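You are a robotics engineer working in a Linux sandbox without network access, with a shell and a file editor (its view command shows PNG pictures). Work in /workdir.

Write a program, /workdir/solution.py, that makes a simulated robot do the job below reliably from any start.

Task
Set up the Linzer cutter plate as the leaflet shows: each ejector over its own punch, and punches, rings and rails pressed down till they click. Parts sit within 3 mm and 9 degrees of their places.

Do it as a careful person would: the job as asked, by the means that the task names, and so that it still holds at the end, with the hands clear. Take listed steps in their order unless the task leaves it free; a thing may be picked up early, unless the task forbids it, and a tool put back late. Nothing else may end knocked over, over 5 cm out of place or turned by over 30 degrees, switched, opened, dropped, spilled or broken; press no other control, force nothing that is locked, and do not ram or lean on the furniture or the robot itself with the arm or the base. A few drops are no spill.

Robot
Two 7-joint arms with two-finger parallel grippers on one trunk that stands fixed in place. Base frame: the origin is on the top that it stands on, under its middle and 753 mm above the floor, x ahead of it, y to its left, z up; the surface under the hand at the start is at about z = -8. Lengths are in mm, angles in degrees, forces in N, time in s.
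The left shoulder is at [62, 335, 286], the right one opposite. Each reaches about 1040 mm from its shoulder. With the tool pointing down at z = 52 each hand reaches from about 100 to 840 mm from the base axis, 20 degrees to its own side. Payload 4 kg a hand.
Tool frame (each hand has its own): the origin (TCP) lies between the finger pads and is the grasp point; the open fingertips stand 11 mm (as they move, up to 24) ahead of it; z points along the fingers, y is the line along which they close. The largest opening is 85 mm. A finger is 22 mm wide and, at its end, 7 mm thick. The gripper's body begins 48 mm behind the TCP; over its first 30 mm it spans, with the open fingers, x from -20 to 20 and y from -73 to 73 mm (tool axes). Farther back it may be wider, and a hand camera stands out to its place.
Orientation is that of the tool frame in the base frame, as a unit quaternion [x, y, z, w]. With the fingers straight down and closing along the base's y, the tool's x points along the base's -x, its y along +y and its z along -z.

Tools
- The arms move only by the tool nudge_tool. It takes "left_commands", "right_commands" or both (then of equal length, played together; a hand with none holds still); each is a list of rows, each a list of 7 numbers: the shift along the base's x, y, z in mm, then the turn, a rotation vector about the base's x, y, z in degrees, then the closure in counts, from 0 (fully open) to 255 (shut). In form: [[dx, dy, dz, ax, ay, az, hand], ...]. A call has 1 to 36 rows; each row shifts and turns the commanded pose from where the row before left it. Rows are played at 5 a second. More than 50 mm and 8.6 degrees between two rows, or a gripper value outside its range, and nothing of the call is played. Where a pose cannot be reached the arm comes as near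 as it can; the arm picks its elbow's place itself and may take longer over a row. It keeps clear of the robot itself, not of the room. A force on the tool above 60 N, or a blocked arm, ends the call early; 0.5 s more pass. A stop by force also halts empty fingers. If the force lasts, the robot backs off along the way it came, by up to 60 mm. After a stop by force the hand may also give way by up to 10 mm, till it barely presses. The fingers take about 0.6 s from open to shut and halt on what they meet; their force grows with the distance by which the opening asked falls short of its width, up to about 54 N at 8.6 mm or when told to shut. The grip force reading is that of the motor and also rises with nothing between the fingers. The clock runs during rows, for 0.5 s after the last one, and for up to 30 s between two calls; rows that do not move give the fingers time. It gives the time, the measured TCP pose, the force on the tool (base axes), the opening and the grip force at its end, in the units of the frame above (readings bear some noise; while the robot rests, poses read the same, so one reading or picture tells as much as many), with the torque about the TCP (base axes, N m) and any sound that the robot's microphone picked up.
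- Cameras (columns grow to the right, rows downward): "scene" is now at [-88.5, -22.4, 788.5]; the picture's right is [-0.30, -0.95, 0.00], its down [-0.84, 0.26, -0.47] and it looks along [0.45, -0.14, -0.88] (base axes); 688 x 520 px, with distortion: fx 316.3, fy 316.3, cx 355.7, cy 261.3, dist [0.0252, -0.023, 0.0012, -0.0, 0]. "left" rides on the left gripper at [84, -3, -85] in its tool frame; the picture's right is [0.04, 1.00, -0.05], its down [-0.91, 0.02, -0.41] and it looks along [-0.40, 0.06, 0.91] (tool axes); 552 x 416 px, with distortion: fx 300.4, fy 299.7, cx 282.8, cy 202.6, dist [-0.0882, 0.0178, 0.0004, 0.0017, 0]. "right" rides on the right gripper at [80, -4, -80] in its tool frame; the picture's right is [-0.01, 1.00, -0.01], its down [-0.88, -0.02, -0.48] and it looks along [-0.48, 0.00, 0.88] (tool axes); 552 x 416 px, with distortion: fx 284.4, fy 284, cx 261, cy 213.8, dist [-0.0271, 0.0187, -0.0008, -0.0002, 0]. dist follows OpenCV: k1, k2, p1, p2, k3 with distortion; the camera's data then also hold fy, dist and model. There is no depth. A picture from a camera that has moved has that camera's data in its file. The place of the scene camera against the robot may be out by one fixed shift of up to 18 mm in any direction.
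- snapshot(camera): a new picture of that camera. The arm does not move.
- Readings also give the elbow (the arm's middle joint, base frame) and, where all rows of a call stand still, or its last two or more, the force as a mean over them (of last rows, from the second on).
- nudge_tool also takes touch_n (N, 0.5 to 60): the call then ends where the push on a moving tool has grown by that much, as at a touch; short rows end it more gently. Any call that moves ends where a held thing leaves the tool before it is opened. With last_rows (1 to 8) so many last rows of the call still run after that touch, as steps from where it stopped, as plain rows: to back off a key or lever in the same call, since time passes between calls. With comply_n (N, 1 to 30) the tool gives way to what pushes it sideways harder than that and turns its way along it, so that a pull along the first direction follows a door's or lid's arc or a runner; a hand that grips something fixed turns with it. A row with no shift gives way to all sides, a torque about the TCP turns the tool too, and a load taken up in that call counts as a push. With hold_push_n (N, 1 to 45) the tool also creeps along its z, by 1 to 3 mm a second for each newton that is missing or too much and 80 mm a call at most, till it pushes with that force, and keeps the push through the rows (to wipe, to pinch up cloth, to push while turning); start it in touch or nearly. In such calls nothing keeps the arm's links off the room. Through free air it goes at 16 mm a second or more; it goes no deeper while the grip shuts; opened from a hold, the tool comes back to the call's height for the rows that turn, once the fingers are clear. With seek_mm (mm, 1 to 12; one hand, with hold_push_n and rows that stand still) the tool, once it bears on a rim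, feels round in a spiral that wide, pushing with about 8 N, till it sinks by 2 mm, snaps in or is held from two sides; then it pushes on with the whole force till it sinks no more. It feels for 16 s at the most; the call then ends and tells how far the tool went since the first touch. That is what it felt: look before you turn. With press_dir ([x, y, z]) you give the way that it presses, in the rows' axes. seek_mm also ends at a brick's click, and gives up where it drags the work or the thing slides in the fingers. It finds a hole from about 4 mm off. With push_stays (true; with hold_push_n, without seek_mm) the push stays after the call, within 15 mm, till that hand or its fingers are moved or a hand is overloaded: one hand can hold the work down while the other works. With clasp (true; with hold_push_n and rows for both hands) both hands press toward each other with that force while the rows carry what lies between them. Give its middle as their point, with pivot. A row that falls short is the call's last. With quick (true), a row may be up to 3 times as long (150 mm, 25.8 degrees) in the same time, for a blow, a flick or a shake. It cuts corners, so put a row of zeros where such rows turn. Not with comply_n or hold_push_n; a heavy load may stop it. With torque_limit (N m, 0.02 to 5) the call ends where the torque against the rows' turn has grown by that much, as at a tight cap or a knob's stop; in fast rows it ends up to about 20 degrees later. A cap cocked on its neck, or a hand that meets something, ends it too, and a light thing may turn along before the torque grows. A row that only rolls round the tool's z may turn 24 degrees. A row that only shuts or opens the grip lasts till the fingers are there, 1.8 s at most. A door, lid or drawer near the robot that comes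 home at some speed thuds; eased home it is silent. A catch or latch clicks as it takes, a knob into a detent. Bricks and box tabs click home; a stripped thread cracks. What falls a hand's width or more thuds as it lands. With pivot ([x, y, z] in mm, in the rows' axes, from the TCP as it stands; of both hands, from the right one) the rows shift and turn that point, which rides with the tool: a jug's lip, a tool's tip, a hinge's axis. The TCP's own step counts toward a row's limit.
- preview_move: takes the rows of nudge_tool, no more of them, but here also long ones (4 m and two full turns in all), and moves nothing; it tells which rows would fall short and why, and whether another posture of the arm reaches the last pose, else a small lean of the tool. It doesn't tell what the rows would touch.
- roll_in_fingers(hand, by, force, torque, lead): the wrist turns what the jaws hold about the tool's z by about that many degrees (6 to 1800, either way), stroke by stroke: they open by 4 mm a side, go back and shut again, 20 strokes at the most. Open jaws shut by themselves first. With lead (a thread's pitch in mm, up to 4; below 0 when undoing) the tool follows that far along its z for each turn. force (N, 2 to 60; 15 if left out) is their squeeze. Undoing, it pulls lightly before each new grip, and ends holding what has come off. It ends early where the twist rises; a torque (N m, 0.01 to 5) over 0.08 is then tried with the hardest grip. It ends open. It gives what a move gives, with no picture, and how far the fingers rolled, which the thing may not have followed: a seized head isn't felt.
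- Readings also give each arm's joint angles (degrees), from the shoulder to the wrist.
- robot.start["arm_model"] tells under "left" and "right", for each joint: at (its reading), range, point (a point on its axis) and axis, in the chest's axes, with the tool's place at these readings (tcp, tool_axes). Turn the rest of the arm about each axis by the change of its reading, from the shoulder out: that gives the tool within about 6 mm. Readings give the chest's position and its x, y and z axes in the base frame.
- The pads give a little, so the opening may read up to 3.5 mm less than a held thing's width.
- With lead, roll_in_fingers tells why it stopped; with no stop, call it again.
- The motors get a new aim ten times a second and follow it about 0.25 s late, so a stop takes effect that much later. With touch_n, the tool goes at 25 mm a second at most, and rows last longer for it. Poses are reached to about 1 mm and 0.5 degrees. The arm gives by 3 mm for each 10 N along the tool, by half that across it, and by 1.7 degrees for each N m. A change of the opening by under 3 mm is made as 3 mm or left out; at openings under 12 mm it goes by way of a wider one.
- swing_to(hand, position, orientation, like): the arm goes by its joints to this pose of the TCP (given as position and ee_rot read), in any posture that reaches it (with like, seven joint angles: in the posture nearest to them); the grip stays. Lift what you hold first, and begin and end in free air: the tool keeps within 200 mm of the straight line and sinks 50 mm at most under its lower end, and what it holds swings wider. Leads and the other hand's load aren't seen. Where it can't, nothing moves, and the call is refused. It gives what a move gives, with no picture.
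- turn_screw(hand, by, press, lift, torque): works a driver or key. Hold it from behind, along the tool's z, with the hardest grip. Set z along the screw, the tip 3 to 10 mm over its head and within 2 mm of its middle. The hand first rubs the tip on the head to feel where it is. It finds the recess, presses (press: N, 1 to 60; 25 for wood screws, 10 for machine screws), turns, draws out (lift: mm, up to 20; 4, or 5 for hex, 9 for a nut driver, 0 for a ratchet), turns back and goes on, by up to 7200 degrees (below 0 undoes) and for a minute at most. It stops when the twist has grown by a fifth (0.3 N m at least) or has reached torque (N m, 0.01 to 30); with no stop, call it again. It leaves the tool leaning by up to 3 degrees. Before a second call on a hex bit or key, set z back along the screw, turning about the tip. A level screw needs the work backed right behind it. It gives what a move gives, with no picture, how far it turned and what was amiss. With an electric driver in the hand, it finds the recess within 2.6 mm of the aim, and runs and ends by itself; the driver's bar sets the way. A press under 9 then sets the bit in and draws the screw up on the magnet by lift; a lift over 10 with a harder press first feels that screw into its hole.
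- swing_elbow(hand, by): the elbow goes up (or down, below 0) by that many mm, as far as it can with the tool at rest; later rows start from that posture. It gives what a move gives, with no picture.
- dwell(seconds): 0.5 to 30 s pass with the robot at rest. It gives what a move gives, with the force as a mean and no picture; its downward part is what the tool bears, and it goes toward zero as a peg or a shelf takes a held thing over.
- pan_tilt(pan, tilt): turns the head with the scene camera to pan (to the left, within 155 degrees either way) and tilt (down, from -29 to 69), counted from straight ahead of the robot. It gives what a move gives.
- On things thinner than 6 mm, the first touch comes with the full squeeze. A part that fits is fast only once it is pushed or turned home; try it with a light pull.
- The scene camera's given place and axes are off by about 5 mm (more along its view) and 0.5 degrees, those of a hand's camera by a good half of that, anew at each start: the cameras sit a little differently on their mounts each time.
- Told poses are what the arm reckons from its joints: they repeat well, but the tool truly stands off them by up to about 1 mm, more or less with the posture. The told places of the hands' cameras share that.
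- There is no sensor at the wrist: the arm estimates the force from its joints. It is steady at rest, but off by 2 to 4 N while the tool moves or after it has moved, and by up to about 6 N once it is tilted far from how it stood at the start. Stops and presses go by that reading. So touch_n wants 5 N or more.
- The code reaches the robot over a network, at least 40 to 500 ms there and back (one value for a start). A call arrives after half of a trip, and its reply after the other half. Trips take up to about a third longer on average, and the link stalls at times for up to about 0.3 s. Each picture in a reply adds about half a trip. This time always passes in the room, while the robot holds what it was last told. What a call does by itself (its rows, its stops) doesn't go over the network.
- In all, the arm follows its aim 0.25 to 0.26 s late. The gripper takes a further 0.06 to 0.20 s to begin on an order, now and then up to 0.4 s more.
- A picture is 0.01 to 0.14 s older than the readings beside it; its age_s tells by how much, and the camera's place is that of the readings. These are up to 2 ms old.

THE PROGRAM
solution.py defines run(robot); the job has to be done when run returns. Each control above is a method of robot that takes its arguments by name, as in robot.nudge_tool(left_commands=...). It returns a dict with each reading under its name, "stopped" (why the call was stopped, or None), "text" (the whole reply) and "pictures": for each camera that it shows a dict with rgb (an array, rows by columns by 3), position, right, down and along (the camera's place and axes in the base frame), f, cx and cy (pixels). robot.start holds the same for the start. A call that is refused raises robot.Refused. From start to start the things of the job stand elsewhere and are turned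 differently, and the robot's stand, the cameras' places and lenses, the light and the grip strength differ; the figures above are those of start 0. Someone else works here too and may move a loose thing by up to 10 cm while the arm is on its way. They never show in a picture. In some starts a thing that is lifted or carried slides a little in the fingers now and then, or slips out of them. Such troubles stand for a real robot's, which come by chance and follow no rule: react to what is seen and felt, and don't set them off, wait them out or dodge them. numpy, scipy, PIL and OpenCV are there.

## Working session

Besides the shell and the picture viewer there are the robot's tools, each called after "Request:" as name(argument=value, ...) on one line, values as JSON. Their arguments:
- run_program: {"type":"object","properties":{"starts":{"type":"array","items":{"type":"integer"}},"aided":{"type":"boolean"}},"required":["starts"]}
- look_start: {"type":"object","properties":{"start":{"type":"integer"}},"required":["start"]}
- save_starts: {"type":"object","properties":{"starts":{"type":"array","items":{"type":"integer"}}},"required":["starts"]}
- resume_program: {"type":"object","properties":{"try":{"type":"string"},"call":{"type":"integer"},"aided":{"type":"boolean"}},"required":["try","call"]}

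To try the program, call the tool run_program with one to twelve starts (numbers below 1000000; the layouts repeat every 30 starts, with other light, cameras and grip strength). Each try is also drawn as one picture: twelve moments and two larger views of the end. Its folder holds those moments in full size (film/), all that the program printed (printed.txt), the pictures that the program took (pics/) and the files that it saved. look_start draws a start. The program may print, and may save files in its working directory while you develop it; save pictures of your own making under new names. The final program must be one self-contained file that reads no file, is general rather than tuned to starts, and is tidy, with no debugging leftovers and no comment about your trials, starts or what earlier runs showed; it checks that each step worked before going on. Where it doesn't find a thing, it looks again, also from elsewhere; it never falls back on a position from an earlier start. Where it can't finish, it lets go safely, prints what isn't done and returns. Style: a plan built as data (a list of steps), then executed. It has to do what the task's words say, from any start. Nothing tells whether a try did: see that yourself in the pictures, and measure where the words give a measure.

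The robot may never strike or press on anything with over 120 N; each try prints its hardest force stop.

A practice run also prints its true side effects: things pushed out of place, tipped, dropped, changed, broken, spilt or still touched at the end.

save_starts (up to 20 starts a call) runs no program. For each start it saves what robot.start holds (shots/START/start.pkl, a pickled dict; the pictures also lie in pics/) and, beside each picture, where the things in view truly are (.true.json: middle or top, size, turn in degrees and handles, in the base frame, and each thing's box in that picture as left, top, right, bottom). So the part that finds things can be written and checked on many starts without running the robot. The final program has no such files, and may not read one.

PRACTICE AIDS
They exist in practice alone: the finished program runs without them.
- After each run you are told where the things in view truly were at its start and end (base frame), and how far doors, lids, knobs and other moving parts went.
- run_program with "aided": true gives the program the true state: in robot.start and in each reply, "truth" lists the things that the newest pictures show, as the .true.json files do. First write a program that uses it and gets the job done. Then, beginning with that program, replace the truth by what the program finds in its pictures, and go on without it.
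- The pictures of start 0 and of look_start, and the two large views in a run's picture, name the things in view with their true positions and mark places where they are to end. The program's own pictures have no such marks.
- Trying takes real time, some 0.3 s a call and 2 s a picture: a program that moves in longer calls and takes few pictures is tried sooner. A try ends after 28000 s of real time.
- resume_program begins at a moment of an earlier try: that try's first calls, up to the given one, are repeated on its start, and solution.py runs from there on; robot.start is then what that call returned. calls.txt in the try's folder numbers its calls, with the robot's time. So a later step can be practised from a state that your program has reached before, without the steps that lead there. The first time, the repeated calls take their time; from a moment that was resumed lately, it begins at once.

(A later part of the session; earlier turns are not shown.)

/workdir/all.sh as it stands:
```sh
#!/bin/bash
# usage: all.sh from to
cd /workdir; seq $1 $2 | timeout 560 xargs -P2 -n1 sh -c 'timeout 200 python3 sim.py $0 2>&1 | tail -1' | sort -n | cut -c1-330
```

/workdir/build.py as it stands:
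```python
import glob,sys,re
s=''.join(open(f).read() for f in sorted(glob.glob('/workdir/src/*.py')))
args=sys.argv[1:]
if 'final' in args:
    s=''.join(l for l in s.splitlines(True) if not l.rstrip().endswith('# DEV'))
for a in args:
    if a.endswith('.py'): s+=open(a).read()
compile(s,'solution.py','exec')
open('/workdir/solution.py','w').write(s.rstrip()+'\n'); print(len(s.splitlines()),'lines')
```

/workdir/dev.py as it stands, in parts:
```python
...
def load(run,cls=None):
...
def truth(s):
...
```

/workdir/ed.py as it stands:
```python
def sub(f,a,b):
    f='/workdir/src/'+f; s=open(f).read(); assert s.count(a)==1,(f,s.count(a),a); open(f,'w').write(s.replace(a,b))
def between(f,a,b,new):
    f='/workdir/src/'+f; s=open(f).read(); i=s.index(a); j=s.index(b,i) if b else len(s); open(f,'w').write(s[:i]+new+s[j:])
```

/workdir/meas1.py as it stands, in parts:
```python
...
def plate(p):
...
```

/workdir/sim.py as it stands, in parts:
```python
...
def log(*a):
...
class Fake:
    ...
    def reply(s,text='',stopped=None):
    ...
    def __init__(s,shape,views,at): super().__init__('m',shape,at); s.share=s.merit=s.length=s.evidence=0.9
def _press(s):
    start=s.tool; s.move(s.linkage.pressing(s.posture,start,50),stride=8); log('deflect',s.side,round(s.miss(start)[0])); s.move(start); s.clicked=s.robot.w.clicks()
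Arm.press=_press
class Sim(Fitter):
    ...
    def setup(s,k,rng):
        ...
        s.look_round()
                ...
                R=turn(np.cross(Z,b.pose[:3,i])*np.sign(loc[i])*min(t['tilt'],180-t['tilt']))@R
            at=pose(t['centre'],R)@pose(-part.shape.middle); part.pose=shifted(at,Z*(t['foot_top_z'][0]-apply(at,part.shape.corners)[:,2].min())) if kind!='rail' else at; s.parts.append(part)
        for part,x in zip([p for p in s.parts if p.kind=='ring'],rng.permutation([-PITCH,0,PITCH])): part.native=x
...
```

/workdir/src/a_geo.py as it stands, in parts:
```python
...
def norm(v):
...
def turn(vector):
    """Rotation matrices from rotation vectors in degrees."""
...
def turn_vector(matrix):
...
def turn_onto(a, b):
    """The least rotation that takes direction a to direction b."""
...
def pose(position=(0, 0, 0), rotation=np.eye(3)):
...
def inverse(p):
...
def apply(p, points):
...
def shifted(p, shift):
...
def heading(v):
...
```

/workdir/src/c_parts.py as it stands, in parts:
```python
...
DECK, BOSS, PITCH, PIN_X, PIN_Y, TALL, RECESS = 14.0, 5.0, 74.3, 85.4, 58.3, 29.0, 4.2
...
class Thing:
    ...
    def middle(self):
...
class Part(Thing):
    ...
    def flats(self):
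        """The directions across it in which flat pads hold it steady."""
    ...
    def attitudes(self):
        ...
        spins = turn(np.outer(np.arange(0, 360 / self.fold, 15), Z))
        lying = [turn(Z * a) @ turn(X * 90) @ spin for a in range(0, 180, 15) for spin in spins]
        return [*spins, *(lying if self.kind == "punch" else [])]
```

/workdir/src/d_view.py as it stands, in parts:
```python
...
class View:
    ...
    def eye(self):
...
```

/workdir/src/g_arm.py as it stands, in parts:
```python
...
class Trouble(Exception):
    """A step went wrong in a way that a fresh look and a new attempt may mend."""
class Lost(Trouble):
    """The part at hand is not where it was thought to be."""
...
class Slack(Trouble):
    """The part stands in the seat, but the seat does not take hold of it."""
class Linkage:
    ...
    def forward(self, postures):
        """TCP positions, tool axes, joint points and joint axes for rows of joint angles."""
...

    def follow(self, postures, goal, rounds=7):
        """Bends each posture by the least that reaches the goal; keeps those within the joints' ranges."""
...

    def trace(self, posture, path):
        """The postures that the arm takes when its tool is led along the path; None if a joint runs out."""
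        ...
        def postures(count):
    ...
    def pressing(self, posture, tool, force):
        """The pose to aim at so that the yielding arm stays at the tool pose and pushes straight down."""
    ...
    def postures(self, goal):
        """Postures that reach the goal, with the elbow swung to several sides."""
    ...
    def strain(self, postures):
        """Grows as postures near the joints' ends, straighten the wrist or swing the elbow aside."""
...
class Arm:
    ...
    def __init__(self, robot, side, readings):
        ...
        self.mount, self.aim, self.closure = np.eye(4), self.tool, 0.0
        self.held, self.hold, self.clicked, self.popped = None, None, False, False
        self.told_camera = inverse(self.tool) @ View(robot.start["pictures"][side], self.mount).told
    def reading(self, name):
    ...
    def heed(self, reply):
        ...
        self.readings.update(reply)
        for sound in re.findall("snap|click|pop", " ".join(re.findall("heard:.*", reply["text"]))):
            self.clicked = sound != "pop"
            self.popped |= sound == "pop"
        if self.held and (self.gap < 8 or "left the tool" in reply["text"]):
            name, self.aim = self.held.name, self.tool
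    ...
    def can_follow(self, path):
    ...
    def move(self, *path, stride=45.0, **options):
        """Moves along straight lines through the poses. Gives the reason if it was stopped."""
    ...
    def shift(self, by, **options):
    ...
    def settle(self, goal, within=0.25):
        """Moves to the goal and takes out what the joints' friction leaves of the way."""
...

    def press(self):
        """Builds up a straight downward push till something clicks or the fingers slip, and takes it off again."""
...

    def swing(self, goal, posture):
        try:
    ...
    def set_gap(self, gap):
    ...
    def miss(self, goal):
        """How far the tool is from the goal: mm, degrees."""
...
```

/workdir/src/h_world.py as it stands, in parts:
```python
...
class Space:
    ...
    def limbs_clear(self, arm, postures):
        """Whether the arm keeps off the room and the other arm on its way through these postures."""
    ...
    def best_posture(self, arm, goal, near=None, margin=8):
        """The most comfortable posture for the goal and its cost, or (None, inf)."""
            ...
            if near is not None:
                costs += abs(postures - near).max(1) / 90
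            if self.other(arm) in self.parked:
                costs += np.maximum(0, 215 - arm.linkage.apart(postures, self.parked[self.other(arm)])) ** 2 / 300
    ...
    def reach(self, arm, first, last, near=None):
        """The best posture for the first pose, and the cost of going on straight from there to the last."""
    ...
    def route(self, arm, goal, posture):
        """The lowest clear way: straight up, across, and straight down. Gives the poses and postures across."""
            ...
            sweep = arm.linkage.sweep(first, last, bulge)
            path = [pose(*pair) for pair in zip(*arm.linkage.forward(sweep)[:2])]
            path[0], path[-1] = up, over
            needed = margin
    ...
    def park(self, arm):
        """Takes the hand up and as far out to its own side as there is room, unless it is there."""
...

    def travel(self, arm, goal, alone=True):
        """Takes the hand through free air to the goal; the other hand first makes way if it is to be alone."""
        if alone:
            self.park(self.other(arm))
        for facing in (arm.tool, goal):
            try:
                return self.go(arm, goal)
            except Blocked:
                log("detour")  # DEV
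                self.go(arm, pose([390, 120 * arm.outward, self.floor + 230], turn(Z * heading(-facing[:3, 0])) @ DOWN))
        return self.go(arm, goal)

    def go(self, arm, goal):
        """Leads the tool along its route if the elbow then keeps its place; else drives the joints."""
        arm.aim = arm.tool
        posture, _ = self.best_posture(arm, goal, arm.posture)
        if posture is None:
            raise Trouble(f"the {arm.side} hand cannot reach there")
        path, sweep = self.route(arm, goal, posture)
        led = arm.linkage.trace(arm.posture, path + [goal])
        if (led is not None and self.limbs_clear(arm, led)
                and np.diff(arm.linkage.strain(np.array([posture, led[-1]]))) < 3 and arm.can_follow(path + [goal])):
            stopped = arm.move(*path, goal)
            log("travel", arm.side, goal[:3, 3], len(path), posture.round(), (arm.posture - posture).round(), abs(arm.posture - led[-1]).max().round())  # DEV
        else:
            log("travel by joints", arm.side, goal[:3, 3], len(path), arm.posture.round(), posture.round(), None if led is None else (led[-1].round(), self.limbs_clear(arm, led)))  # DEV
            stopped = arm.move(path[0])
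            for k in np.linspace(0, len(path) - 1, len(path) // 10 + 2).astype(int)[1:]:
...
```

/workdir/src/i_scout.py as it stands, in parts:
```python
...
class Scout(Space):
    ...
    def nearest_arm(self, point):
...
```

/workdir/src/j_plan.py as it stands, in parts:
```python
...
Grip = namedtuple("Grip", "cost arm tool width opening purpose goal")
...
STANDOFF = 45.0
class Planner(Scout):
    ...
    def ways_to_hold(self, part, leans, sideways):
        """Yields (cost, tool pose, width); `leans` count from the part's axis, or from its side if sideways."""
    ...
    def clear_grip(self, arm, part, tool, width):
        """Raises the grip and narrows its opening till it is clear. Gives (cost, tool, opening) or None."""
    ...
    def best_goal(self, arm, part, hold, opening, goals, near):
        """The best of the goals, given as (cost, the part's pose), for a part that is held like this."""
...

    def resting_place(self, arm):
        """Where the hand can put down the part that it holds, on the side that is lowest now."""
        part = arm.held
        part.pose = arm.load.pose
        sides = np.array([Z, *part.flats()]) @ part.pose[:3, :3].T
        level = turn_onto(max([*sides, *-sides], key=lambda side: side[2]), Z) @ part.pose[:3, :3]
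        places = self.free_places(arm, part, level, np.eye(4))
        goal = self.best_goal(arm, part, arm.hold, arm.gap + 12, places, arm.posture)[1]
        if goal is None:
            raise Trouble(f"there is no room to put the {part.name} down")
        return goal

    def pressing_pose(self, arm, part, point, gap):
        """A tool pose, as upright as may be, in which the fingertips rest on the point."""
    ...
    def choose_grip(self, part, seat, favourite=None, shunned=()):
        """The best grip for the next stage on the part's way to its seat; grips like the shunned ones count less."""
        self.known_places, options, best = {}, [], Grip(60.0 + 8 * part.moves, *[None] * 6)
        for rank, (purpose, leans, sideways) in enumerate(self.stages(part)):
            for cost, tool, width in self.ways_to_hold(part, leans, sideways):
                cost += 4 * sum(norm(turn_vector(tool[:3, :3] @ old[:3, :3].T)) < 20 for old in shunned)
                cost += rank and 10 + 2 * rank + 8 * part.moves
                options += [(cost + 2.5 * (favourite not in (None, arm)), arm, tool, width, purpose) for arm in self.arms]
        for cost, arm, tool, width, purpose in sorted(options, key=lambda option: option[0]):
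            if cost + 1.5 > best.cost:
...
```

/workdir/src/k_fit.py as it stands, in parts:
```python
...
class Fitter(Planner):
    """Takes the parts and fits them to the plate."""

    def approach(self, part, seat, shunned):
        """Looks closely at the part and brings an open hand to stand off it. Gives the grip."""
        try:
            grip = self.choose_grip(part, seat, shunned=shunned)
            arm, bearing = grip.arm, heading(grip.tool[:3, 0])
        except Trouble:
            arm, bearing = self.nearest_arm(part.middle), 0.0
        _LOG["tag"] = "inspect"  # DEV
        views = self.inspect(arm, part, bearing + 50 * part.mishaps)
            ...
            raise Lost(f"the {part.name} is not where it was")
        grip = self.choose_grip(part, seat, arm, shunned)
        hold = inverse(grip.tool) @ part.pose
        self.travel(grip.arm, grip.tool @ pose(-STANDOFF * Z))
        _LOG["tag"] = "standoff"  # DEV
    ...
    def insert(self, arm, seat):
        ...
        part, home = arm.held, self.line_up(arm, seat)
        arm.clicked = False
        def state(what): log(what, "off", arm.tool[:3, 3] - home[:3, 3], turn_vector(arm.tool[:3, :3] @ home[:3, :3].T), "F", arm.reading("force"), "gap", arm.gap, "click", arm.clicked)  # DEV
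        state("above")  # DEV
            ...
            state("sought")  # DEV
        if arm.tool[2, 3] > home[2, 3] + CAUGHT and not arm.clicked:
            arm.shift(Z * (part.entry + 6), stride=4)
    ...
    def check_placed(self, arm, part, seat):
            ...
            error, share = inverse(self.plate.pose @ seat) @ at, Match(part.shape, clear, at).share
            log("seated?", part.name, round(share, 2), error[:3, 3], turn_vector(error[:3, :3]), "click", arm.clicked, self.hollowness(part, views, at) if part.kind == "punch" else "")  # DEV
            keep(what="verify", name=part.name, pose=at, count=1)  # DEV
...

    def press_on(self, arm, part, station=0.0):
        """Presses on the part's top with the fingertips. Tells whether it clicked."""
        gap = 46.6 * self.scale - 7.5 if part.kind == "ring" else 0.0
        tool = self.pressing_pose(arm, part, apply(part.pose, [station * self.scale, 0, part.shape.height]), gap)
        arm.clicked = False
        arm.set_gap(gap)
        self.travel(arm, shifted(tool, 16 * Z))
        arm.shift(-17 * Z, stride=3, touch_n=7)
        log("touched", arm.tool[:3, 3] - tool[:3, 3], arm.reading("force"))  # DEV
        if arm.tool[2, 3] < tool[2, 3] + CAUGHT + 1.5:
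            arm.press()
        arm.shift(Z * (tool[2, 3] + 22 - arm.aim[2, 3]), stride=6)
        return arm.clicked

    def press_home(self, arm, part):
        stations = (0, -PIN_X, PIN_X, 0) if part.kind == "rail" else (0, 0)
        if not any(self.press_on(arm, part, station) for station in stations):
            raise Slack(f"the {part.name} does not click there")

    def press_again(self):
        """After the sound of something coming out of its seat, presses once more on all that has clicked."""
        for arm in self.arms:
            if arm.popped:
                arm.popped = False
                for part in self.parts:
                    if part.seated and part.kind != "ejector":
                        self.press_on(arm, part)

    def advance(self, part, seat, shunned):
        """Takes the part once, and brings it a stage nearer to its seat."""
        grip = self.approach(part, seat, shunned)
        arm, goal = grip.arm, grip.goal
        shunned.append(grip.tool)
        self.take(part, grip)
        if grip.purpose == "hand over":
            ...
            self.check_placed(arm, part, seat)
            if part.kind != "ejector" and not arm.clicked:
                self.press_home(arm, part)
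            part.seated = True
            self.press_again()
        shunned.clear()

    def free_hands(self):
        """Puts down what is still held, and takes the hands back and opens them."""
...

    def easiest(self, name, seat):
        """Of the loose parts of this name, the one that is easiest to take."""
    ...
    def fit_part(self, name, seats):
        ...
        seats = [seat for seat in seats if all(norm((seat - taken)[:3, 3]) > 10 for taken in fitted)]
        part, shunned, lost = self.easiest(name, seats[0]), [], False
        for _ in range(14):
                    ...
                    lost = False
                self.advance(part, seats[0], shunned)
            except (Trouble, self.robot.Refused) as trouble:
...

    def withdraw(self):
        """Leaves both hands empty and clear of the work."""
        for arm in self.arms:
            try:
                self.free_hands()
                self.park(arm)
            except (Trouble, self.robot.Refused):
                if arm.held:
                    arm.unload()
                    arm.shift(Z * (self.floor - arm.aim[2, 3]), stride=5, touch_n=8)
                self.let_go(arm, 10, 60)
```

```bash
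cd /workdir && cat > e1.py <<'E'
from ed import *
between('h_world.py','    def travel(self','            stopped = arm.move(*path, goal)','''    def travel(self, arm, goal, alone=True):
        """Takes the hand through free air to the goal; the other hand first makes way if it is to be alone.

        Where there is no direct way, the arm draws in, and if need be turns its wrist over there.
        """
        if alone:
            self.park(self.other(arm))
        posture, _ = self.best_posture(arm, goal, arm.posture)
        if posture is None:
            raise Trouble(f"the {arm.side} hand cannot reach there")
        for roll, bend, twist in (arm.posture[4:], posture[4:]):
            try:
                return self.go(arm, goal, posture)
            except Blocked:
                log("detour")  # DEV
                drawn_in = np.array([30 * arm.outward, 12, 0, 103, roll, np.copysign(60, bend), twist])
                self.go(arm, arm.linkage.tools(drawn_in[None])[0], drawn_in)
        return self.go(arm, goal, posture)

    def go(self, arm, goal, posture):
        """Leads the tool along its route if the arm then ends in about that posture; else drives the joints."""
        arm.aim = arm.tool
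        path, sweep = self.route(arm, goal, posture)
        led = arm.linkage.trace(arm.posture, path + [goal])
        if (led is not None and led[-1, 5] * posture[5] > -300 and self.limbs_clear(arm, led)
                and np.diff(arm.linkage.strain(np.array([posture, led[-1]]))) < 3 and arm.can_follow(path + [goal])):
''')
sub('h_world.py','            path = [pose(*pair) for pair in zip(*arm.linkage.forward(sweep)[:2])]\n','            path = arm.linkage.tools(sweep)\n')
sub('h_world.py','costs += abs(postures - near).max(1) / 90\n','costs += abs(postures - near).max(1) / 90 + 4 * (postures[:, 5] * near[5] < -300)\n')
sub('g_arm.py','    def follow(self, postures','''    def tools(self, postures):
        return [pose(*pair) for pair in zip(*self.forward(postures)[:2])]

    def follow(self, postures''')
# sounds
sub('g_arm.py','self.held, self.hold, self.clicked, self.popped = None, None, False, False','self.held, self.hold, self.clicks, self.pops = None, None, 0, 0')
sub('g_arm.py','''        for sound in re.findall("snap|click|pop", " ".join(re.findall("heard:.*", reply["text"]))):
            self.clicked = sound != "pop"
            self.popped |= sound == "pop"
''','''        sounds = " ".join(re.findall("heard:.*", reply["text"]))
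        self.clicks += len(re.findall("snap|click", sounds))
        self.pops += sounds.count("pop")
''')
between('g_arm.py','    def press(self)','    def swing(','''    def press(self, most):
        """Builds up a straight downward push till something clicks or the fingers slip, and takes it off again.

        Tells whether it got through all its steps.
        """
        start, posture, clicks, force = self.tool, self.posture, self.clicks, 0.0
        for wanted in (14, 23, 31, 37, most - 4, most, most):
            force += wanted - self.reading("force")[2]
            drift = (self.tool - start)[:3, 3] * [1, 1, 0]
            stopped = self.move(self.linkage.pressing(posture, shifted(start, -drift), min(force, wanted + 20)), stride=4)
            log("  press", wanted, round(force), "F", self.reading("force"), "drift", (self.tool - start)[:3, 3], self.gap, self.clicks > clicks)  # DEV
            ended = stopped or self.clicks > clicks or self.miss(start)[0] > 3.0
            if ended:
                break
        self.move(start, stride=8)
        return not ended

''')
sub('k_fit.py','''        arm.clicked = False
        def state''','''        clicks = arm.clicks
        def state''')
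sub('k_fit.py','"gap", arm.gap, "click", arm.clicked)','"gap", arm.gap, "click", arm.clicks)')
sub('k_fit.py','CAUGHT and not arm.clicked:','CAUGHT and arm.clicks == clicks:')
sub('k_fit.py','"click", arm.clicked, self.hol','"click", arm.clicks, self.hol')
between('k_fit.py','    def press_on(','    def advance(','''    def press_on(self, arm, part, station=0.0):
        """Presses on the part's top with the fingertips. Tells whether that took the whole force and no click came."""
        gap = 46.6 * self.scale - 8.5 if part.kind == "ring" else 0.0
        tool = self.pressing_pose(arm, part, apply(part.pose, [station * self.scale, 0, part.shape.height]), gap)
        arm.set_gap(gap)
        self.travel(arm, shifted(tool, 16 * Z))
        arm.settle(shifted(tool, 9 * Z), 0.5)
        arm.shift(-10 * Z, stride=2.5, touch_n=7)
        log("touched", part.name, arm.tool[:3, 3] - tool[:3, 3], arm.reading("force"))  # DEV
        in_vain = arm.tool[2, 3] < tool[2, 3] + CAUGHT + 1.5 and arm.press(min(53, 46 + part.mishaps))
        arm.shift(Z * (tool[2, 3] + 22 - arm.aim[2, 3]), stride=6)
        return in_vain

    def press_home(self, arm, part):
        """Presses the part till it clicks, and presses back in whatever has been heard to pop out."""
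        fast = sorted((other for other in self.parts if other.seated and other.kind != "ejector"),
                      key=lambda other: norm(other.middle - part.middle))
        stations = {"ejector": [], "rail": [0, -PIN_X, PIN_X]}.get(part.kind, [0])

        def all_fast():
            return sum(hand.clicks - hand.pops for hand in self.arms) >= len(fast) + bool(stations)

        for other in [part, *fast]:
            for station in stations if other is part else [0] * (sum(hand.pops for hand in self.arms) > self.mended):
                for _ in range(3):
                    if all_fast() or self.press_on(arm, other, station):
                        break
        if not all_fast():
            raise Slack(f"the {part.name} does not click there")
        self.mended = sum(hand.pops for hand in self.arms)

''')
sub('k_fit.py','''            if part.kind != "ejector" and not arm.clicked:
                self.press_home(arm, part)
            part.seated = True
            self.press_again()
''','''            self.press_home(arm, part)
            part.seated = True
''')
sub('k_fit.py','''    """Takes the parts and fits them to the plate."""
''','''    """Takes the parts and fits them to the plate."""

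    mended = 0  # pops heard that have been made good
''')
sub('k_fit.py','''            arm, bearing = grip.arm, heading(grip.tool[:3, 0])
''','''            arm, bearing = grip.arm, heading(grip.tool[:3, 0])
''')
between('k_fit.py','    def approach(','        _LOG["tag"] = "inspect"','''    def approach(self, part, seat, tried):
        """Looks closely at the part and brings an open hand to stand off it. Gives the grip, and notes it as tried."""
        shunned = list(tried)
        try:
            grip = self.choose_grip(part, seat, shunned=shunned)
            arm, bearing = grip.arm, heading(grip.tool[:3, 0])
            tried.append(grip)
        except Trouble:
            arm, bearing = self.nearest_arm(part.middle), 0.0
''')
sub('k_fit.py','''        grip = self.choose_grip(part, seat, arm, shunned)
''','''        grip = self.choose_grip(part, seat, arm, shunned)
        tried[:] = [*shunned, grip]
''')
sub('k_fit.py','''    def advance(self, part, seat, shunned):''','''    def advance(self, part, seat, tried):''')
sub('k_fit.py','''self.approach(part, seat, shunned)
        arm, goal = grip.arm, grip.goal
        shunned.append(grip.tool)
''','''self.approach(part, seat, tried)
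        arm, goal = grip.arm, grip.goal
''')
sub('k_fit.py','        shunned.clear()','        tried.clear()')
sub('k_fit.py','part, shunned, lost =','part, tried, lost =')
sub('k_fit.py','seats[0], shunned)','seats[0], tried)')
sub('j_plan.py','''                cost += 4 * sum(norm(turn_vector(tool[:3, :3] @ old[:3, :3].T)) < 20 for old in shunned)
                cost += rank and 10 + 2 * rank + 8 * part.moves
                options += [(cost + 2.5 * (favourite not in (None, arm)), arm, tool, width, purpose) for arm in self.arms]
''','''                cost += 3 * sum(norm(turn_vector(tool[:3, :3] @ old.tool[:3, :3].T)) < 20 for old in shunned)
                cost += rank and 10 + 2 * rank + 8 * part.moves
                options += [(cost + handicaps[arm], arm, tool, width, purpose) for arm in self.arms]
''')
sub('j_plan.py','''Grip(60.0 + 8 * part.moves, *[None] * 6)
''','''Grip(60.0 + 8 * (part.moves + len(shunned)), *[None] * 6)
        handicaps = {arm: 2.5 * (favourite not in (None, arm)) + 4 * sum(old.arm is arm for old in shunned[1:])
                     for arm in self.arms}
''')
E
python3 e1.py && sed -i 's/^def _press(s):/def _press(s,most):/; s/s.clicked=s.robot.w.clicks()/c=s.robot.w.clicks(); s.clicks+=int(c); return not c/' sim.py && grep -n "clicked\|popped" src/*.py; V=1 python3 sim.py 5 | grep -v travel | head -30; grep -E "^5 " -A3 lst.txt | cut -c1-900 | head -3
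```

```text
===== star punch
grip star punch tilt 0 seat left cost 1.1 w 24.7 open 38.7 z [ 0. 0. -1.] x [0.86 0.51 0. ] goal [344. 125. 6.]
inspect star punch left {'star punch': (0.9, 1.0), 'heart punch': (0.9, 0.0), 'diamond punch': (0.9, 0.0)} moved [0. 0. 0.] [0.9, 0.9]
grip star punch tilt 0 seat left cost 1.4 w 24.7 open 38.7 z [ 0. 0. -1.] x [-0.39 -0.92 0. ] goal [344. 125. 6.]
standoff 0.9 1 [0. 0. 0.] [449. 295. 18.5]
closed star punch 24.68899693820554 expected 24.7 F [0. 0. 0.] 0.0
above off [ 0. -0. 8.] [ 0. -0. 0.] F [0. 0. 0.] gap 24.68899693820554 click 0
lowered off [ 0. -0. -0.] [-0. -0. 0.] F [0. 0. 0.] gap 24.68899693820554 click 0
seated? star punch 0.9 [0. 0. 1.] [0. 0. 0.] click 0 0
touched star punch [-0. -0. -1.] [0. 0. 0.]
deflect left 22
===== heart punch
inspect heart punch left {'heart punch': (0.9, 1.0), 'diamond punch': (0.9, 0.0)} moved [0. 0. 0.] [0.9, 0.9]
TROUBLE neither hand can get at the heart punch
    at [('fit_part', 280), ('advance', 228), ('approach', 24), ('choose_grip', 195)]
Trying again: neither hand can get at the heart punch.
inspect heart punch left {'heart punch': (0.9, 1.0), 'diamond punch': (0.9, 0.0)} moved [0. 0. 0.] [0.9, 0.9]
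TROUBLE neither hand can get at the heart punch
    at [('fit_part', 280), ('advance', 228), ('approach', 24), ('choose_grip', 195)]
Trying again: neither hand can get at the heart punch.
inspect heart punch left {'heart punch': (0.9, 1.0), 'diamond punch': (0.9, 0.0)} moved [0. 0. 0.] [0.9, 0.9]
TROUBLE neither hand can get at the heart punch
    at [('fit_part', 280), ('advance', 228), ('approach', 24), ('choose_grip', 195)]
Trying again: neither hand can get at the heart punch.
inspect heart punch left {'heart punch': (0.9, 1.0), 'diamond punch': (0.9, 0.0)} moved [0. 0. 0.] [0.9, 0.9]
TROUBLE neither hand can get at the heart punch
    at [('fit_part', 280), ('advance', 228), ('approach', 24), ('choose_grip', 195)]
Trying again: neither hand can get at the heart punch.
inspect heart punch left {'heart punch': (0.9, 1.0), 'diamond punch': (0.9, 0.0)} moved [0. 0. 0.] [0.9, 0.9]
TROUBLE neither hand can get at the heart punch
```

```bash
cd /workdir && cat > x1.py <<'E'
import sys; sys.argv=['x']
exec(open('sim.py').read().split("if __name__")[0])
k=5
r=Fake(k); w=r.w=Sim(r); w.setup(k,np.random.default_rng(k))
for t in truth(k):
    if 'heart punch' in t['name'] or 'leaf' in t['name'] or 'plate' in t['name'] or 'board' in t['name']: print(t['name'],t['centre'],t['size'],t['yaw'],t['tilt'],t['foot_top_z'])
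p=[p for p in w.parts if p.name=='heart punch'][0]; print(p.pose)
for o in w.parts: print(o.name,o.middle.round(),round(norm(o.middle-p.middle)),round(o.tilt))
seat=make_plan(w.pockets,w.scale)[1].seats[0]; w.known_places={}
for purpose,leans,sideways in w.stages(p):
    n=0
    for cost,tool,width in w.ways_to_hold(p,leans,sideways):
        arm=w.arms[0]; post,st=w.reach(arm,shifted(tool,3*Z)@pose(-STANDOFF*Z),tool); c=w.clear_grip(arm,p,tool,width); n+=1
        if c: print(purpose,round(cost,1),tool[:3,2],tool[:3,0],round(st,1),round(c[0],1), w.best_goal(arm,p,inverse(c[1])@p.pose,width+10,w.goals(arm,p,purpose,c[1],seat),post)[0])
    print(purpose,n)
E
python3 x1.py; ls shots/5/pics
```

```text
heart punch [468.0, 462.0, 0.0] [25.0, 23.0, 29.0] -23.0 90 [-17.0, 17.0]
cutter plate leaflet [596.0, 50.0, 121.0] [407.0, 186.0, 257.0] -93.0 0 [-7.0, 249.0]
ring board [342.0, -225.0, -2.0] [256.0, 256.0, 11.0] -90.0 0 [-7.0, 4.0]
cutter plate [343.0, 51.0, 7.0] [240.0, 140.0, 28.0] -91.0 0 [-7.0, 21.0]
punch board [343.0, 331.0, -2.0] [256.0, 256.0, 11.0] -99.0 0 [-7.0, 4.0]
[[ -0.66  -0.74  -0.11 469.66]
 [ -0.08  -0.09   0.99 447.6 ]
 [ -0.75   0.66   0.    -9.03]
 [  0.     0.     0.     1.  ]]
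star ejector [447. -64.  -0.] 526 0
heart ejector [194. 447.  -0.] 275 0
diamond ejector [392. 318.  11.] 164 0
star punch [449. 295.  18.] 170 0
ring [ 317. -148.   18.] 629 0
heart punch [468. 462.  -9.] 0 90
ring [ 220. -283.   18.] 786 0
diamond punch [395. 473.  -6.] 74 90
ring [ 175. -189.    7.] 714 0
rail [ 350. -216.   19.] 689 0
rail [ 495. -222.   11.] 685 90
stand 42
lay 42
lay 10
000_left.json
000_left.png
000_left.true.json
000_right.json
000_right.png
000_right.true.json
000_scene.json
000_scene.png
000_scene.true.json
```

```bash
cd /workdir && python3 - <<'E'
s=open('sim.py').read()
s=s.replace("            at=pose(t['centre'],R)","            if kind=='punch' and 85<t['tilt']<95: t['foot_top_z'][0]=s.floor+(s.boards[0].shape.height if t['centre'][2]-s.floor>16 else 0)\n            at=pose(t['centre'],R)")
open('sim.py','w').write(s)
E
./all.sh 0 29
```

```text
0 done 11 23s rows 2070 swings 14 detours 0 short 0 carries 16 high [109 114 117] rows 190 defl 46 {}
1 done 11 26s rows 2487 swings 50 detours 1 short 1 carries 20 high [123 125 125] rows 247 defl 34 {}
2 done 11 22s rows 2148 swings 17 detours 0 short 0 carries 18 high [103 116 117] rows 192 defl 33 {}
3 done 11 27s rows 2378 swings 23 detours 0 short 0 carries 19 high [111 118 127] rows 243 defl 34 {}
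4 done 11 23s rows 2003 swings 19 detours 1 short 0 carries 17 high [103 112 115] rows 203 defl 34 {}
5 done 11 26s rows 2264 swings 12 detours 0 short 0 carries 19 high [118 121 192] rows 221 defl 34 {}
6 done 11 28s rows 2560 swings 9 detours 0 short 0 carries 20 high [115 119 132] rows 241 defl 38 {}
7 done 11 35s rows 1944 swings 26 detours 0 short 0 carries 17 high [103 118 121] rows 239 defl 40 {}
8 done 11 39s rows 2212 swings 28 detours 0 short 0 carries 18 high [110 125 154] rows 245 defl 49 {}
9 done 11 21s rows 2233 swings 14 detours 0 short 0 carries 19 high [107 122 126] rows 201 defl 32 {}
10 done 11 23s rows 2473 swings 17 detours 0 short 0 carries 20 high [122 126 126] rows 251 defl 36 {}
11 done 11 30s rows 1973 swings 20 detours 2 short 0 carries 16 high [116 119 119] rows 179 defl 35 {}
12 done 11 29s rows 2003 swings 6 detours 0 short 0 carries 16 high [104 107 109] rows 196 defl 36 {}
13 done 11 24s rows 2038 swings 20 detours 0 short 0 carries 16 high [106 110 126] rows 167 defl 38 {}
14 done 11 34s rows 2493 swings 14 detours 0 short 0 carries 21 high [115 125 141] rows 223 defl 34 {}
15 done 11 32s rows 2073 swings 27 detours 0 short 0 carries 17 high [119 124 155] rows 197 defl 35 {}
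16 done 11 23s rows 2110 swings 13 detours 0 short 0 carries 18 high [115 118 126] rows 216 defl 35 {}
17 done 11 29s rows 2251 swings 26 detours 1 short 0 carries 19 high [119 122 131] rows 214 defl 34 {}
18 done 11 25s rows 2160 swings 11 detours 0 short 0 carries 18 high [119 124 194] rows 234 defl 47 {}
19 done 11 29s rows 2157 swings 13 detours 0 short 0 carries 16 high [108 111 128] rows 207 defl 32 {}
20 done 11 27s rows 2347 swings 19 detours 1 short 0 carries 18 high [108 113 125] rows 203 defl 33 {}
21 done 11 42s rows 2483 swings 22 detours 1 short 0 carries 21 high [124 135 154] rows 233 defl 39 {}
22 done 11 34s rows 2300 swings 12 detours 0 short 0 carries 18 high [108 110 116] rows 211 defl 39 {}
23 done 11 33s rows 2195 swings 6 detours 1 short 0 carries 18 high [114 117 117] rows 220 defl 29 {}
24 done 11 27s rows 2241 swings 11 detours 1 short 0 carries 17 high [105 106 114] rows 204 defl 42 {}
25 done 11 32s rows 2122 swings 11 detours 0 short 0 carries 17 high [107 127 130] rows 202 defl 35 {}
26 done 11 29s rows 2248 swings 19 detours 0 short 0 carries 18 high [107 119 193] rows 262 defl 33 {}
27 done 11 26s rows 1969 swings 17 detours 0 short 0 carries 17 high [110 122 125] rows 193 defl 54 {}
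28 done 11 33s rows 2464 swings 16 detours 1 short 0 carries 20 high [105 121 131] rows 220 defl 35 {}
29 done 11 30s rows 2198 swings 8 detours 0 short 0 carries 18 high [119 121 172] rows 227 defl 48 {'e is no room to put the rail down': 10}
```

```bash
cd /workdir && V=1 python3 sim.py 29 | awk '/===== rail/{p=1} p' | grep -v -E "^Trying|inspect|standoff|closed" | cut -c1-330 | head -40
```

```text
===== rail
grip rail tilt 0 seat right cost 2.4 w 18.3 open 32.3 z [ 0. 0. -1.] x [0.24 0.97 0. ] goal [ 403. -303. 5.]
grip rail tilt 90 hand over right cost 1.4 w 28.9 open 42.9 z [-0. -0. -1.] x [ 0.87 -0.5 0. ] goal None
grip rail tilt 90 hand over right cost 1.4 w 28.9 open 42.9 z [-0. -0. -1.] x [ 0.87 -0.5 0. ] goal None
travel right [ 476.56 -636.61 121.04] 20 [-34. 38. -0. 88. 6. 54. 90.] [ 4. -0. 6. 0. -5. -0. 4.] 0.0
travel right [ 483.44 -609.39 121.04] 23 [-36. 38. 0. 89. -6. 54. -80.] [ 28. 7. 48. 1. -35. 11. 28.] 0.0
grip rail tilt 90 hand over right cost 1.2 w 28.9 open 42.9 z [-0. -0. -1.] x [ 0.87 -0.5 0. ] goal None
travel right [ 538.81 -657.13 71.06] 13 [-34. 50. -0. 75. 0. 56. 4.] [ 13. 2. 26. 1. -23. 3. 16.] 0.0
handover 4.6 [ 453.16 -163.93 112.25]
travel right [ 453.16 -163.93 112.25] 22 [ -5. 33. 0. 137. -104. 41. 75.] [ -9. 1. -11. -0. -2. -6. 3.] 0.0
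travel left [453.74 -26.93 208.47] 10 [ 18. 40. 0. 85. -46. 73. 33.] [-2. 0. -3. -0. 1. -1. -1.] 0.0
TROUBLE there is no room to put the rail down
    at [('fit_part', 276), ('free_hands', 253), ('resting_place', 110)]
TROUBLE there is no room to put the rail down
    at [('fit_part', 276), ('free_hands', 253), ('resting_place', 110)]
TROUBLE there is no room to put the rail down
    at [('fit_part', 276), ('free_hands', 253), ('resting_place', 110)]
TROUBLE there is no room to put the rail down
    at [('fit_part', 276), ('free_hands', 253), ('resting_place', 110)]
TROUBLE there is no room to put the rail down
    at [('fit_part', 276), ('free_hands', 253), ('resting_place', 110)]
TROUBLE there is no room to put the rail down
    at [('fit_part', 276), ('free_hands', 253), ('resting_place', 110)]
TROUBLE there is no room to put the rail down
    at [('fit_part', 276), ('free_hands', 253), ('resting_place', 110)]
TROUBLE there is no room to put the rail down
    at [('fit_part', 276), ('free_hands', 253), ('resting_place', 110)]
TROUBLE there is no room to put the rail down
    at [('fit_part', 276), ('free_hands', 253), ('resting_place', 110)]
TROUBLE there is no room to put the rail down
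    at [('fit_part', 276), ('free_hands', 253), ('resting_place', 110)]
travel right [ 183.03 -668.29 211. ] 14 [-70. 14. 0. 110. -0. 56. 0.] [22. 0. 27. 1. -7. 0. 8.] 0.0
travel left [380. -0. 75.58] 14 [ 46. 37. -0. 102. 0. 41. 74.] [-1. 0. -1. -0. 1. 0. -1.] 0.0
grip rail tilt 0 seat right cost 1.5 w 18.3 open 32.3 z [-0. 0. -1.] x [ 0.5 0.87 -0. ] goal [ 403. -303. 5.]
travel left [414.43 267.49 211. ] 15 [ 10. 14. 0. 110. -0. 56. 0.] [26. 1. 32. 1. -9. 1. 10.] 0.0
travel right [366.39 3.44 127.62] 25 [ 44. 32. 0. 99. -6. 50. -70.] [-1. 0. -2. -0. 1. -0. -1.] 0.0
travel right [393.61 -3.44 127.62] 23 [47. 32. 0. 99. 6. 48. 99.] [-27. 8. -44. -1. 32. 9. -28.] 0.0
grip rail tilt 0 seat right cost 2.1 w 18.3 open 32.3 z [-0. 0. -1.] x [ 0.5 0.87 -0. ] goal [ 403. -303. 5.]
travel right [380. -0. 83.56] 13 [ 46. 36. -0. 102. 0. 42. 14.] [-14. 2. -21. -1. 18. 2. -16.] 0.0
travel right [ 344. -300. 96.59] 21 [ 6. 19. 0. 133. 0. 28. -99.] [ 17. 0. 22. 1. -15. 1. 16.] 0.0
```

```bash
cd /workdir && cat > e1.py <<'E'
from ed import *
between('j_plan.py','    def resting_place(','    def pressing_pose(','''    def resting_place(self, arm):
        """Where the hand can put down the part that it holds, on a side that faces away from the palm."""
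        part = arm.held
        part.pose = arm.load.pose
        sides = np.array([Z, *part.flats()]) @ part.pose[:3, :3].T
        for side in sorted([*sides, *-sides], key=lambda way: way @ arm.tool[:3, 2])[:3]:
            places = self.free_places(arm, part, turn_onto(side, Z) @ part.pose[:3, :3], np.eye(4))
            goal = self.best_goal(arm, part, arm.hold, arm.gap + 12, places, arm.posture)[1]
            if goal is not None:
                return goal
        raise Trouble(f"there is no room to put the {part.name} down")

''')
between('k_fit.py','    def free_hands(','    def easiest(','''    def lay_aside(self, arm):
        """Puts the held part on a free place; if that keeps failing, lowers it where it is."""
        part = arm.held
        for _ in range(3):
            arm.shift(Z * max(5.0, self.floor + 90 - arm.aim[2, 3]), stride=8)
            try:
                return self.put_down(arm, self.resting_place(arm))
            except Trouble:
                if not arm.held:
                    raise
        arm.shift(Z * (self.floor - arm.aim[2, 3]), stride=5, touch_n=8)
        self.let_go(arm, 10, 60)
        raise Lost(f"the {part.name} had to be put down where it was")

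    def free_hands(self):
        """Puts down what is still held, and takes the hands back and opens them."""
        for arm in sorted(self.arms, key=lambda hand: hand.held is not None):
            if arm.held and not self.other(arm).held:
                self.lay_aside(arm)
            elif arm.closure:
                self.let_go(arm, 10, 60)
                arm.set_gap(85)

''')
between('k_fit.py','    def withdraw(',None,'''    def withdraw(self):
        """Leaves both hands empty and clear of the work."""
        for arm in self.arms * 2:
            try:
                self.free_hands()
                self.park(arm)
            except (Trouble, self.robot.Refused) as trouble:
                print(f"While taking the hands away: {trouble}.")

''')
sub('c_parts.py','''        lying = [turn(Z * a) @ turn(X * 90) @ spin for a in range(0, 180, 15) for spin in spins]
        return [*spins, *(lying if self.kind == "punch" else [])]''','''        lying = [turn(Z * a) @ turn(X * 90) @ spin for a in range(0, 180, 15) for spin in spins]
        return [*spins, *(lying if self.kind == "punch" or self.kind == "ring" and self.mishaps else [])]''')
E
python3 e1.py; python3 sim.py 29; cat > x1.py <<'E'
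exec(open('dev.py').read())
from collections import Counter
c=Counter()
for k in range(40):
    for t in truth(k):
        kind=t['name'].split()[-1]
        if kind in('ring','ejector','punch','rail'): c[kind,int(round(t['tilt']/10)*10)]+=1
print(sorted(c.items()))
E
python3 x1.py; python3 build.py
```

```text
29 done 11 27s rows 2188 swings 8 detours 0 short 0 carries 18 high [119 121 122] rows 227 defl 48 {}
[(('ejector', 0), 112), (('ejector', 20), 4), (('ejector', 30), 4), (('punch', 0), 41), (('punch', 60), 1), (('punch', 90), 76), (('punch', 180), 1), (('rail', 0), 35), (('rail', 90), 39), (('rail', 100), 3), (('rail', 110), 1), (('rail', 120), 1), (('ring', 0), 103), (('ring', 20), 13)]
1928 lines
```

```bash
cd /workdir && python3 build.py && grep -c "def lay_aside" solution.py && ls runs | tail -4
```

```text
1928 lines
1
016_start8
017_start1
018_start61
018_start68
```

Request:
run_program(starts=[87,89,62,82])

```text
start 87: the program ran to its end; ended at 1545 s after 806 calls; force stops 0; side effects: none; picture: runs/019_start87/film.png
truly, at the start (base frame, mm): star ejector middle [467.0, 62.0, 20.0], turned -51.0 degrees; heart ejector middle [351.0, 70.0, 20.0], turned 127.0 degrees; diamond ejector middle [297.0, -96.0, 20.0], turned 42.0 degrees; star punch middle [226.0, -141.0, 14.0], turned -4.0 degrees; fluted ring middle [284.0, -527.0, 26.0], turned -49.0 degrees; heart punch middle [218.0, 67.0, 24.0], turned 99.0 degrees; diamond punch middle [275.0, -38.0, 23.0], turned 105.0 degrees; roller rail middle [381.0, -542.0, 26.0], turned -77.0 degrees; roller rail middle [475.0, -624.0, 21.0], turned 126.0 degrees; ring board middle [353.0, -554.0, 6.0], turned -91.0 degrees; cutter plate leaflet middle [604.0, -285.0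, 138.0], turned -91.0 degrees; punch board middle [339.0, 0.0, 6.0], turned -95.0 degrees; cutter plate middle [360.0, -279.0, 13.0], turned -91.0 degrees; green towel middle [291.0, -862.0, 26.0], its own corners [[328.0, -821.0, 3.0], [186.0, -902.0, 27.0], [312.0, -804.0, 1.0], [438.0, -842.0, 5.0]], 16% lying open
truly, at the end (base frame, mm): star ejector middle [362.0, -207.0, 26.0], turned -89.0 degrees; heart ejector middle [361.0, -279.0, 26.0], turned -91.0 degrees; diamond ejector middle [358.0, -352.0, 26.0], turned -91.0 degrees; star punch middle [362.0, -206.0, 28.0], turned -19.0 degrees; fluted ring middle [362.0, -207.0, 28.0], turned -62.0 degrees; heart punch middle [360.0, -279.0, 28.0], turned -91.0 degrees; fluted ring middle [360.0, -279.0, 28.0], turned -151.0 degrees; diamond punch middle [359.0, -352.0, 28.0], turned -92.0 degrees; fluted ring middle [359.0, -352.0, 28.0], turned 119.0 degrees; roller rail middle [303.0, -278.0, 28.0], turned -91.0 degrees; roller rail middle [417.0, -281.0, 28.0], turned 89.0 degrees; green towel middle [291.0, -862.0, 26.0], its own corners [[328.0, -821.0, 3.0], [186.0, -902.0, 27.0], [312.0, -804.0, 1.0], [438.0, -842.0, 5.0]], 16% lying open; ring board middle [353.0, -554.0, 6.0], turned -91.0 degrees; punch board middle [339.0, 0.0, 6.0], turned -95.0 degrees
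Trying again: the heart punch does not stand in its seat.
Trying again: the heart ejector has moved.
Trying again: the heart ejector slipped out.
Trying again: the ring does not click there.
Trying again: the rail slipped out.
done 11

start 89: the program ran to its end; ended at 1340 s after 747 calls; force stops 0; side effects: none; picture: runs/019_start89/film.png
truly, at the start (base frame, mm): star ejector middle [325.0, 35.0, 11.0], turned -120.0 degrees; heart ejector middle [390.0, 113.0, 11.0], turned 151.0 degrees; diamond ejector middle [229.0, 117.0, 11.0], turned -67.0 degrees; star punch middle [196.0, -240.0, 6.0], turned -127.0 degrees; fluted ring middle [261.0, -491.0, 18.0], turned 9.0 degrees; heart punch middle [400.0, -160.0, 3.0], turned -168.0 degrees; diamond punch middle [270.0, 142.0, 14.0], turned 114.0 degrees; fluted ring middle [261.0, -646.0, 18.0], turned 54.0 degrees; roller rail middle [365.0, -579.0, 18.0], turned -104.0 degrees; roller rail middle [480.0, -623.0, 10.0], turned -30.0 degrees; cutter plate leaflet middle [593.0, -278.0, 119.0], turned -91.0 degrees; ring board middle [326.0, -581.0, -3.0], turned -94.0 degrees; punch board middle [325.0, 19.0, -3.0], turned -97.0 degrees; cutter plate middle [344.0, -300.0, 5.0], turned -93.0 degrees
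truly, at the end (base frame, mm): star ejector middle [349.0, -227.0, 18.0], turned -165.0 degrees; heart ejector middle [344.0, -302.0, 18.0], turned -94.0 degrees; diamond ejector middle [341.0, -377.0, 18.0], turned -92.0 degrees; star punch middle [349.0, -227.0, 20.0], turned -165.0 degrees; fluted ring middle [349.0, -227.0, 20.0], turned -4.0 degrees; heart punch middle [344.0, -302.0, 20.0], turned -93.0 degrees; fluted ring middle [344.0, -302.0, 20.0], turned 177.0 degrees; diamond punch middle [340.0, -377.0, 20.0], turned -93.0 degrees; fluted ring middle [340.0, -377.0, 20.0], turned 57.0 degrees; roller rail middle [285.0, -298.0, 20.0], turned -93.0 degrees; roller rail middle [403.0, -305.0, 20.0], turned 87.0 degrees; ring board middle [326.0, -581.0, -3.0], turned -94.0 degrees; green towel middle [256.0, -880.0, 17.0], its own corners [[294.0, -841.0, -5.0], [149.0, -917.0, 18.0], [279.0, -823.0, -7.0], [403.0, -865.0, -4.0]], 16% lying open; punch board middle [325.0, 19.0, -3.0], turned -97.0 degrees
Trying again: the ring does not click there.
Trying again: the ring does not click there.
done 11

start 62: the program ran to its end; ended at 1268 s after 710 calls; force stops 0; side effects: none; picture: runs/019_start62/film.png
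truly, at the start (base frame, mm): star ejector middle [402.0, 250.0, 11.0], turned 102.0 degrees; heart ejector middle [460.0, 156.0, 11.0], turned -68.0 degrees; diamond ejector middle [248.0, 297.0, 11.0], turned -33.0 degrees; star punch middle [450.0, 435.0, 5.0], turned -42.0 degrees; fluted ring middle [238.0, -150.0, 18.0], turned 36.0 degrees; heart punch middle [344.0, 186.0, 15.0], turned -114.0 degrees; fluted ring middle [419.0, -309.0, 18.0], turned 75.0 degrees; diamond punch middle [253.0, 83.0, 1.0], turned 157.0 degrees; fluted ring middle [196.0, -87.0, 11.0], turned -51.0 degrees; roller rail middle [299.0, -256.0, 18.0], turned -170.0 degrees; roller rail middle [424.0, -74.0, 7.0], turned -95.0 degrees; cutter plate leaflet middle [596.0, 16.0, 114.0], turned -97.0 degrees; punch board middle [374.0, 279.0, -3.0], turned -97.0 degrees; ring board middle [299.0, -270.0, -3.0], turned -101.0 degrees; cutter plate middle [341.0, 6.0, 5.0], turned -97.0 degrees
truly, at the end (base frame, mm): star ejector middle [346.0, 79.0, 17.0], turned 48.0 degrees; heart ejector middle [339.0, 6.0, 17.0], turned -96.0 degrees; diamond ejector middle [330.0, -67.0, 17.0], turned -96.0 degrees; star punch middle [347.0, 78.0, 19.0], turned -95.0 degrees; fluted ring middle [346.0, 78.0, 19.0], turned 54.0 degrees; heart punch middle [338.0, 6.0, 19.0], turned -95.0 degrees; fluted ring middle [338.0, 6.0, 19.0], turned 53.0 degrees; diamond punch middle [330.0, -66.0, 19.0], turned -97.0 degrees; fluted ring middle [330.0, -66.0, 19.0], turned -126.0 degrees; roller rail middle [281.0, 12.0, 19.0], turned -96.0 degrees; roller rail middle [395.0, 0.0, 19.0], turned 84.0 degrees; green towel middle [217.0, -567.0, 17.0], its own corners [[257.0, -530.0, -5.0],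 [108.0, -597.0, 18.0], [243.0, -511.0, -7.0], [365.0, -561.0, -4.0]], 16% lying open; punch board middle [374.0, 280.0, -3.0], turned -97.0 degrees
Trying again: the ring does not click there.
Trying again: the ring slipped out.
done 11

start 82: the program ran to its end; ended at 916 s after 653 calls; force stops 0; side effects: none; picture: runs/019_start82/film.png
truly, at the start (base frame, mm): star ejector middle [263.0, 16.0, -2.0], turned -41.0 degrees; heart ejector middle [206.0, 485.0, 6.0], turned -70.0 degrees; diamond ejector middle [386.0, 414.0, 11.0], turned -107.0 degrees; star punch middle [272.0, 173.0, 6.0], turned 1.0 degrees; fluted ring middle [305.0, -152.0, 18.0], turned 148.0 degrees; heart punch middle [282.0, 536.0, 6.0], turned -140.0 degrees; fluted ring middle [325.0, -344.0, 14.0], turned -1.0 degrees; diamond punch middle [354.0, 463.0, 14.0], turned 112.0 degrees; fluted ring middle [256.0, -226.0, 18.0], turned -154.0 degrees; roller rail middle [378.0, -200.0, 18.0], turned -109.0 degrees; roller rail middle [424.0, -206.0, 18.0], turned 71.0 degrees; cutter plate leaflet middle [626.0, 79.0, 128.0], turned -94.0 degrees; cutter plate middle [377.0, 75.0, 5.0], turned -93.0 degrees; ring board middle [363.0, -199.0, -4.0], turned -93.0 degrees; green towel middle [293.0, -505.0, 16.0], its own corners [[330.0, -466.0, -6.0], [186.0, -542.0, 18.0], [315.0, -448.0, -8.0], [440.0, -489.0, -5.0]], 16% lying open; punch board middle [361.0, 396.0, -4.0], turned -83.0 degrees
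truly, at the end (base frame, mm): star ejector middle [381.0, 155.0, 19.0], turned -92.0 degrees; heart ejector middle [377.0, 75.0, 19.0], turned -92.0 degrees; diamond ejector middle [374.0, -6.0, 19.0], turned 86.0 degrees; star punch middle [382.0, 154.0, 21.0], turned -92.0 degrees; fluted ring middle [381.0, 154.0, 21.0], turned 87.0 degrees; heart punch middle [377.0, 74.0, 21.0], turned -92.0 degrees; fluted ring middle [377.0, 74.0, 21.0], turned -2.0 degrees; diamond punch middle [374.0, -6.0, 21.0], turned -93.0 degrees; fluted ring middle [374.0, -6.0, 21.0], turned 177.0 degrees; roller rail middle [440.0, 72.0, 21.0], turned -92.0 degrees; roller rail middle [315.0, 77.0, 21.0], turned 88.0 degrees; green towel middle [293.0, -505.0, 16.0], its own corners [[330.0, -466.0, -6.0], [186.0, -542.0, 18.0], [315.0, -448.0, -8.0], [440.0, -489.0, -5.0]], 16% lying open; punch board middle [361.0, 396.0, -4.0], turned -83.0 degrees
Trying again: the ring does not click there.
done 11
```

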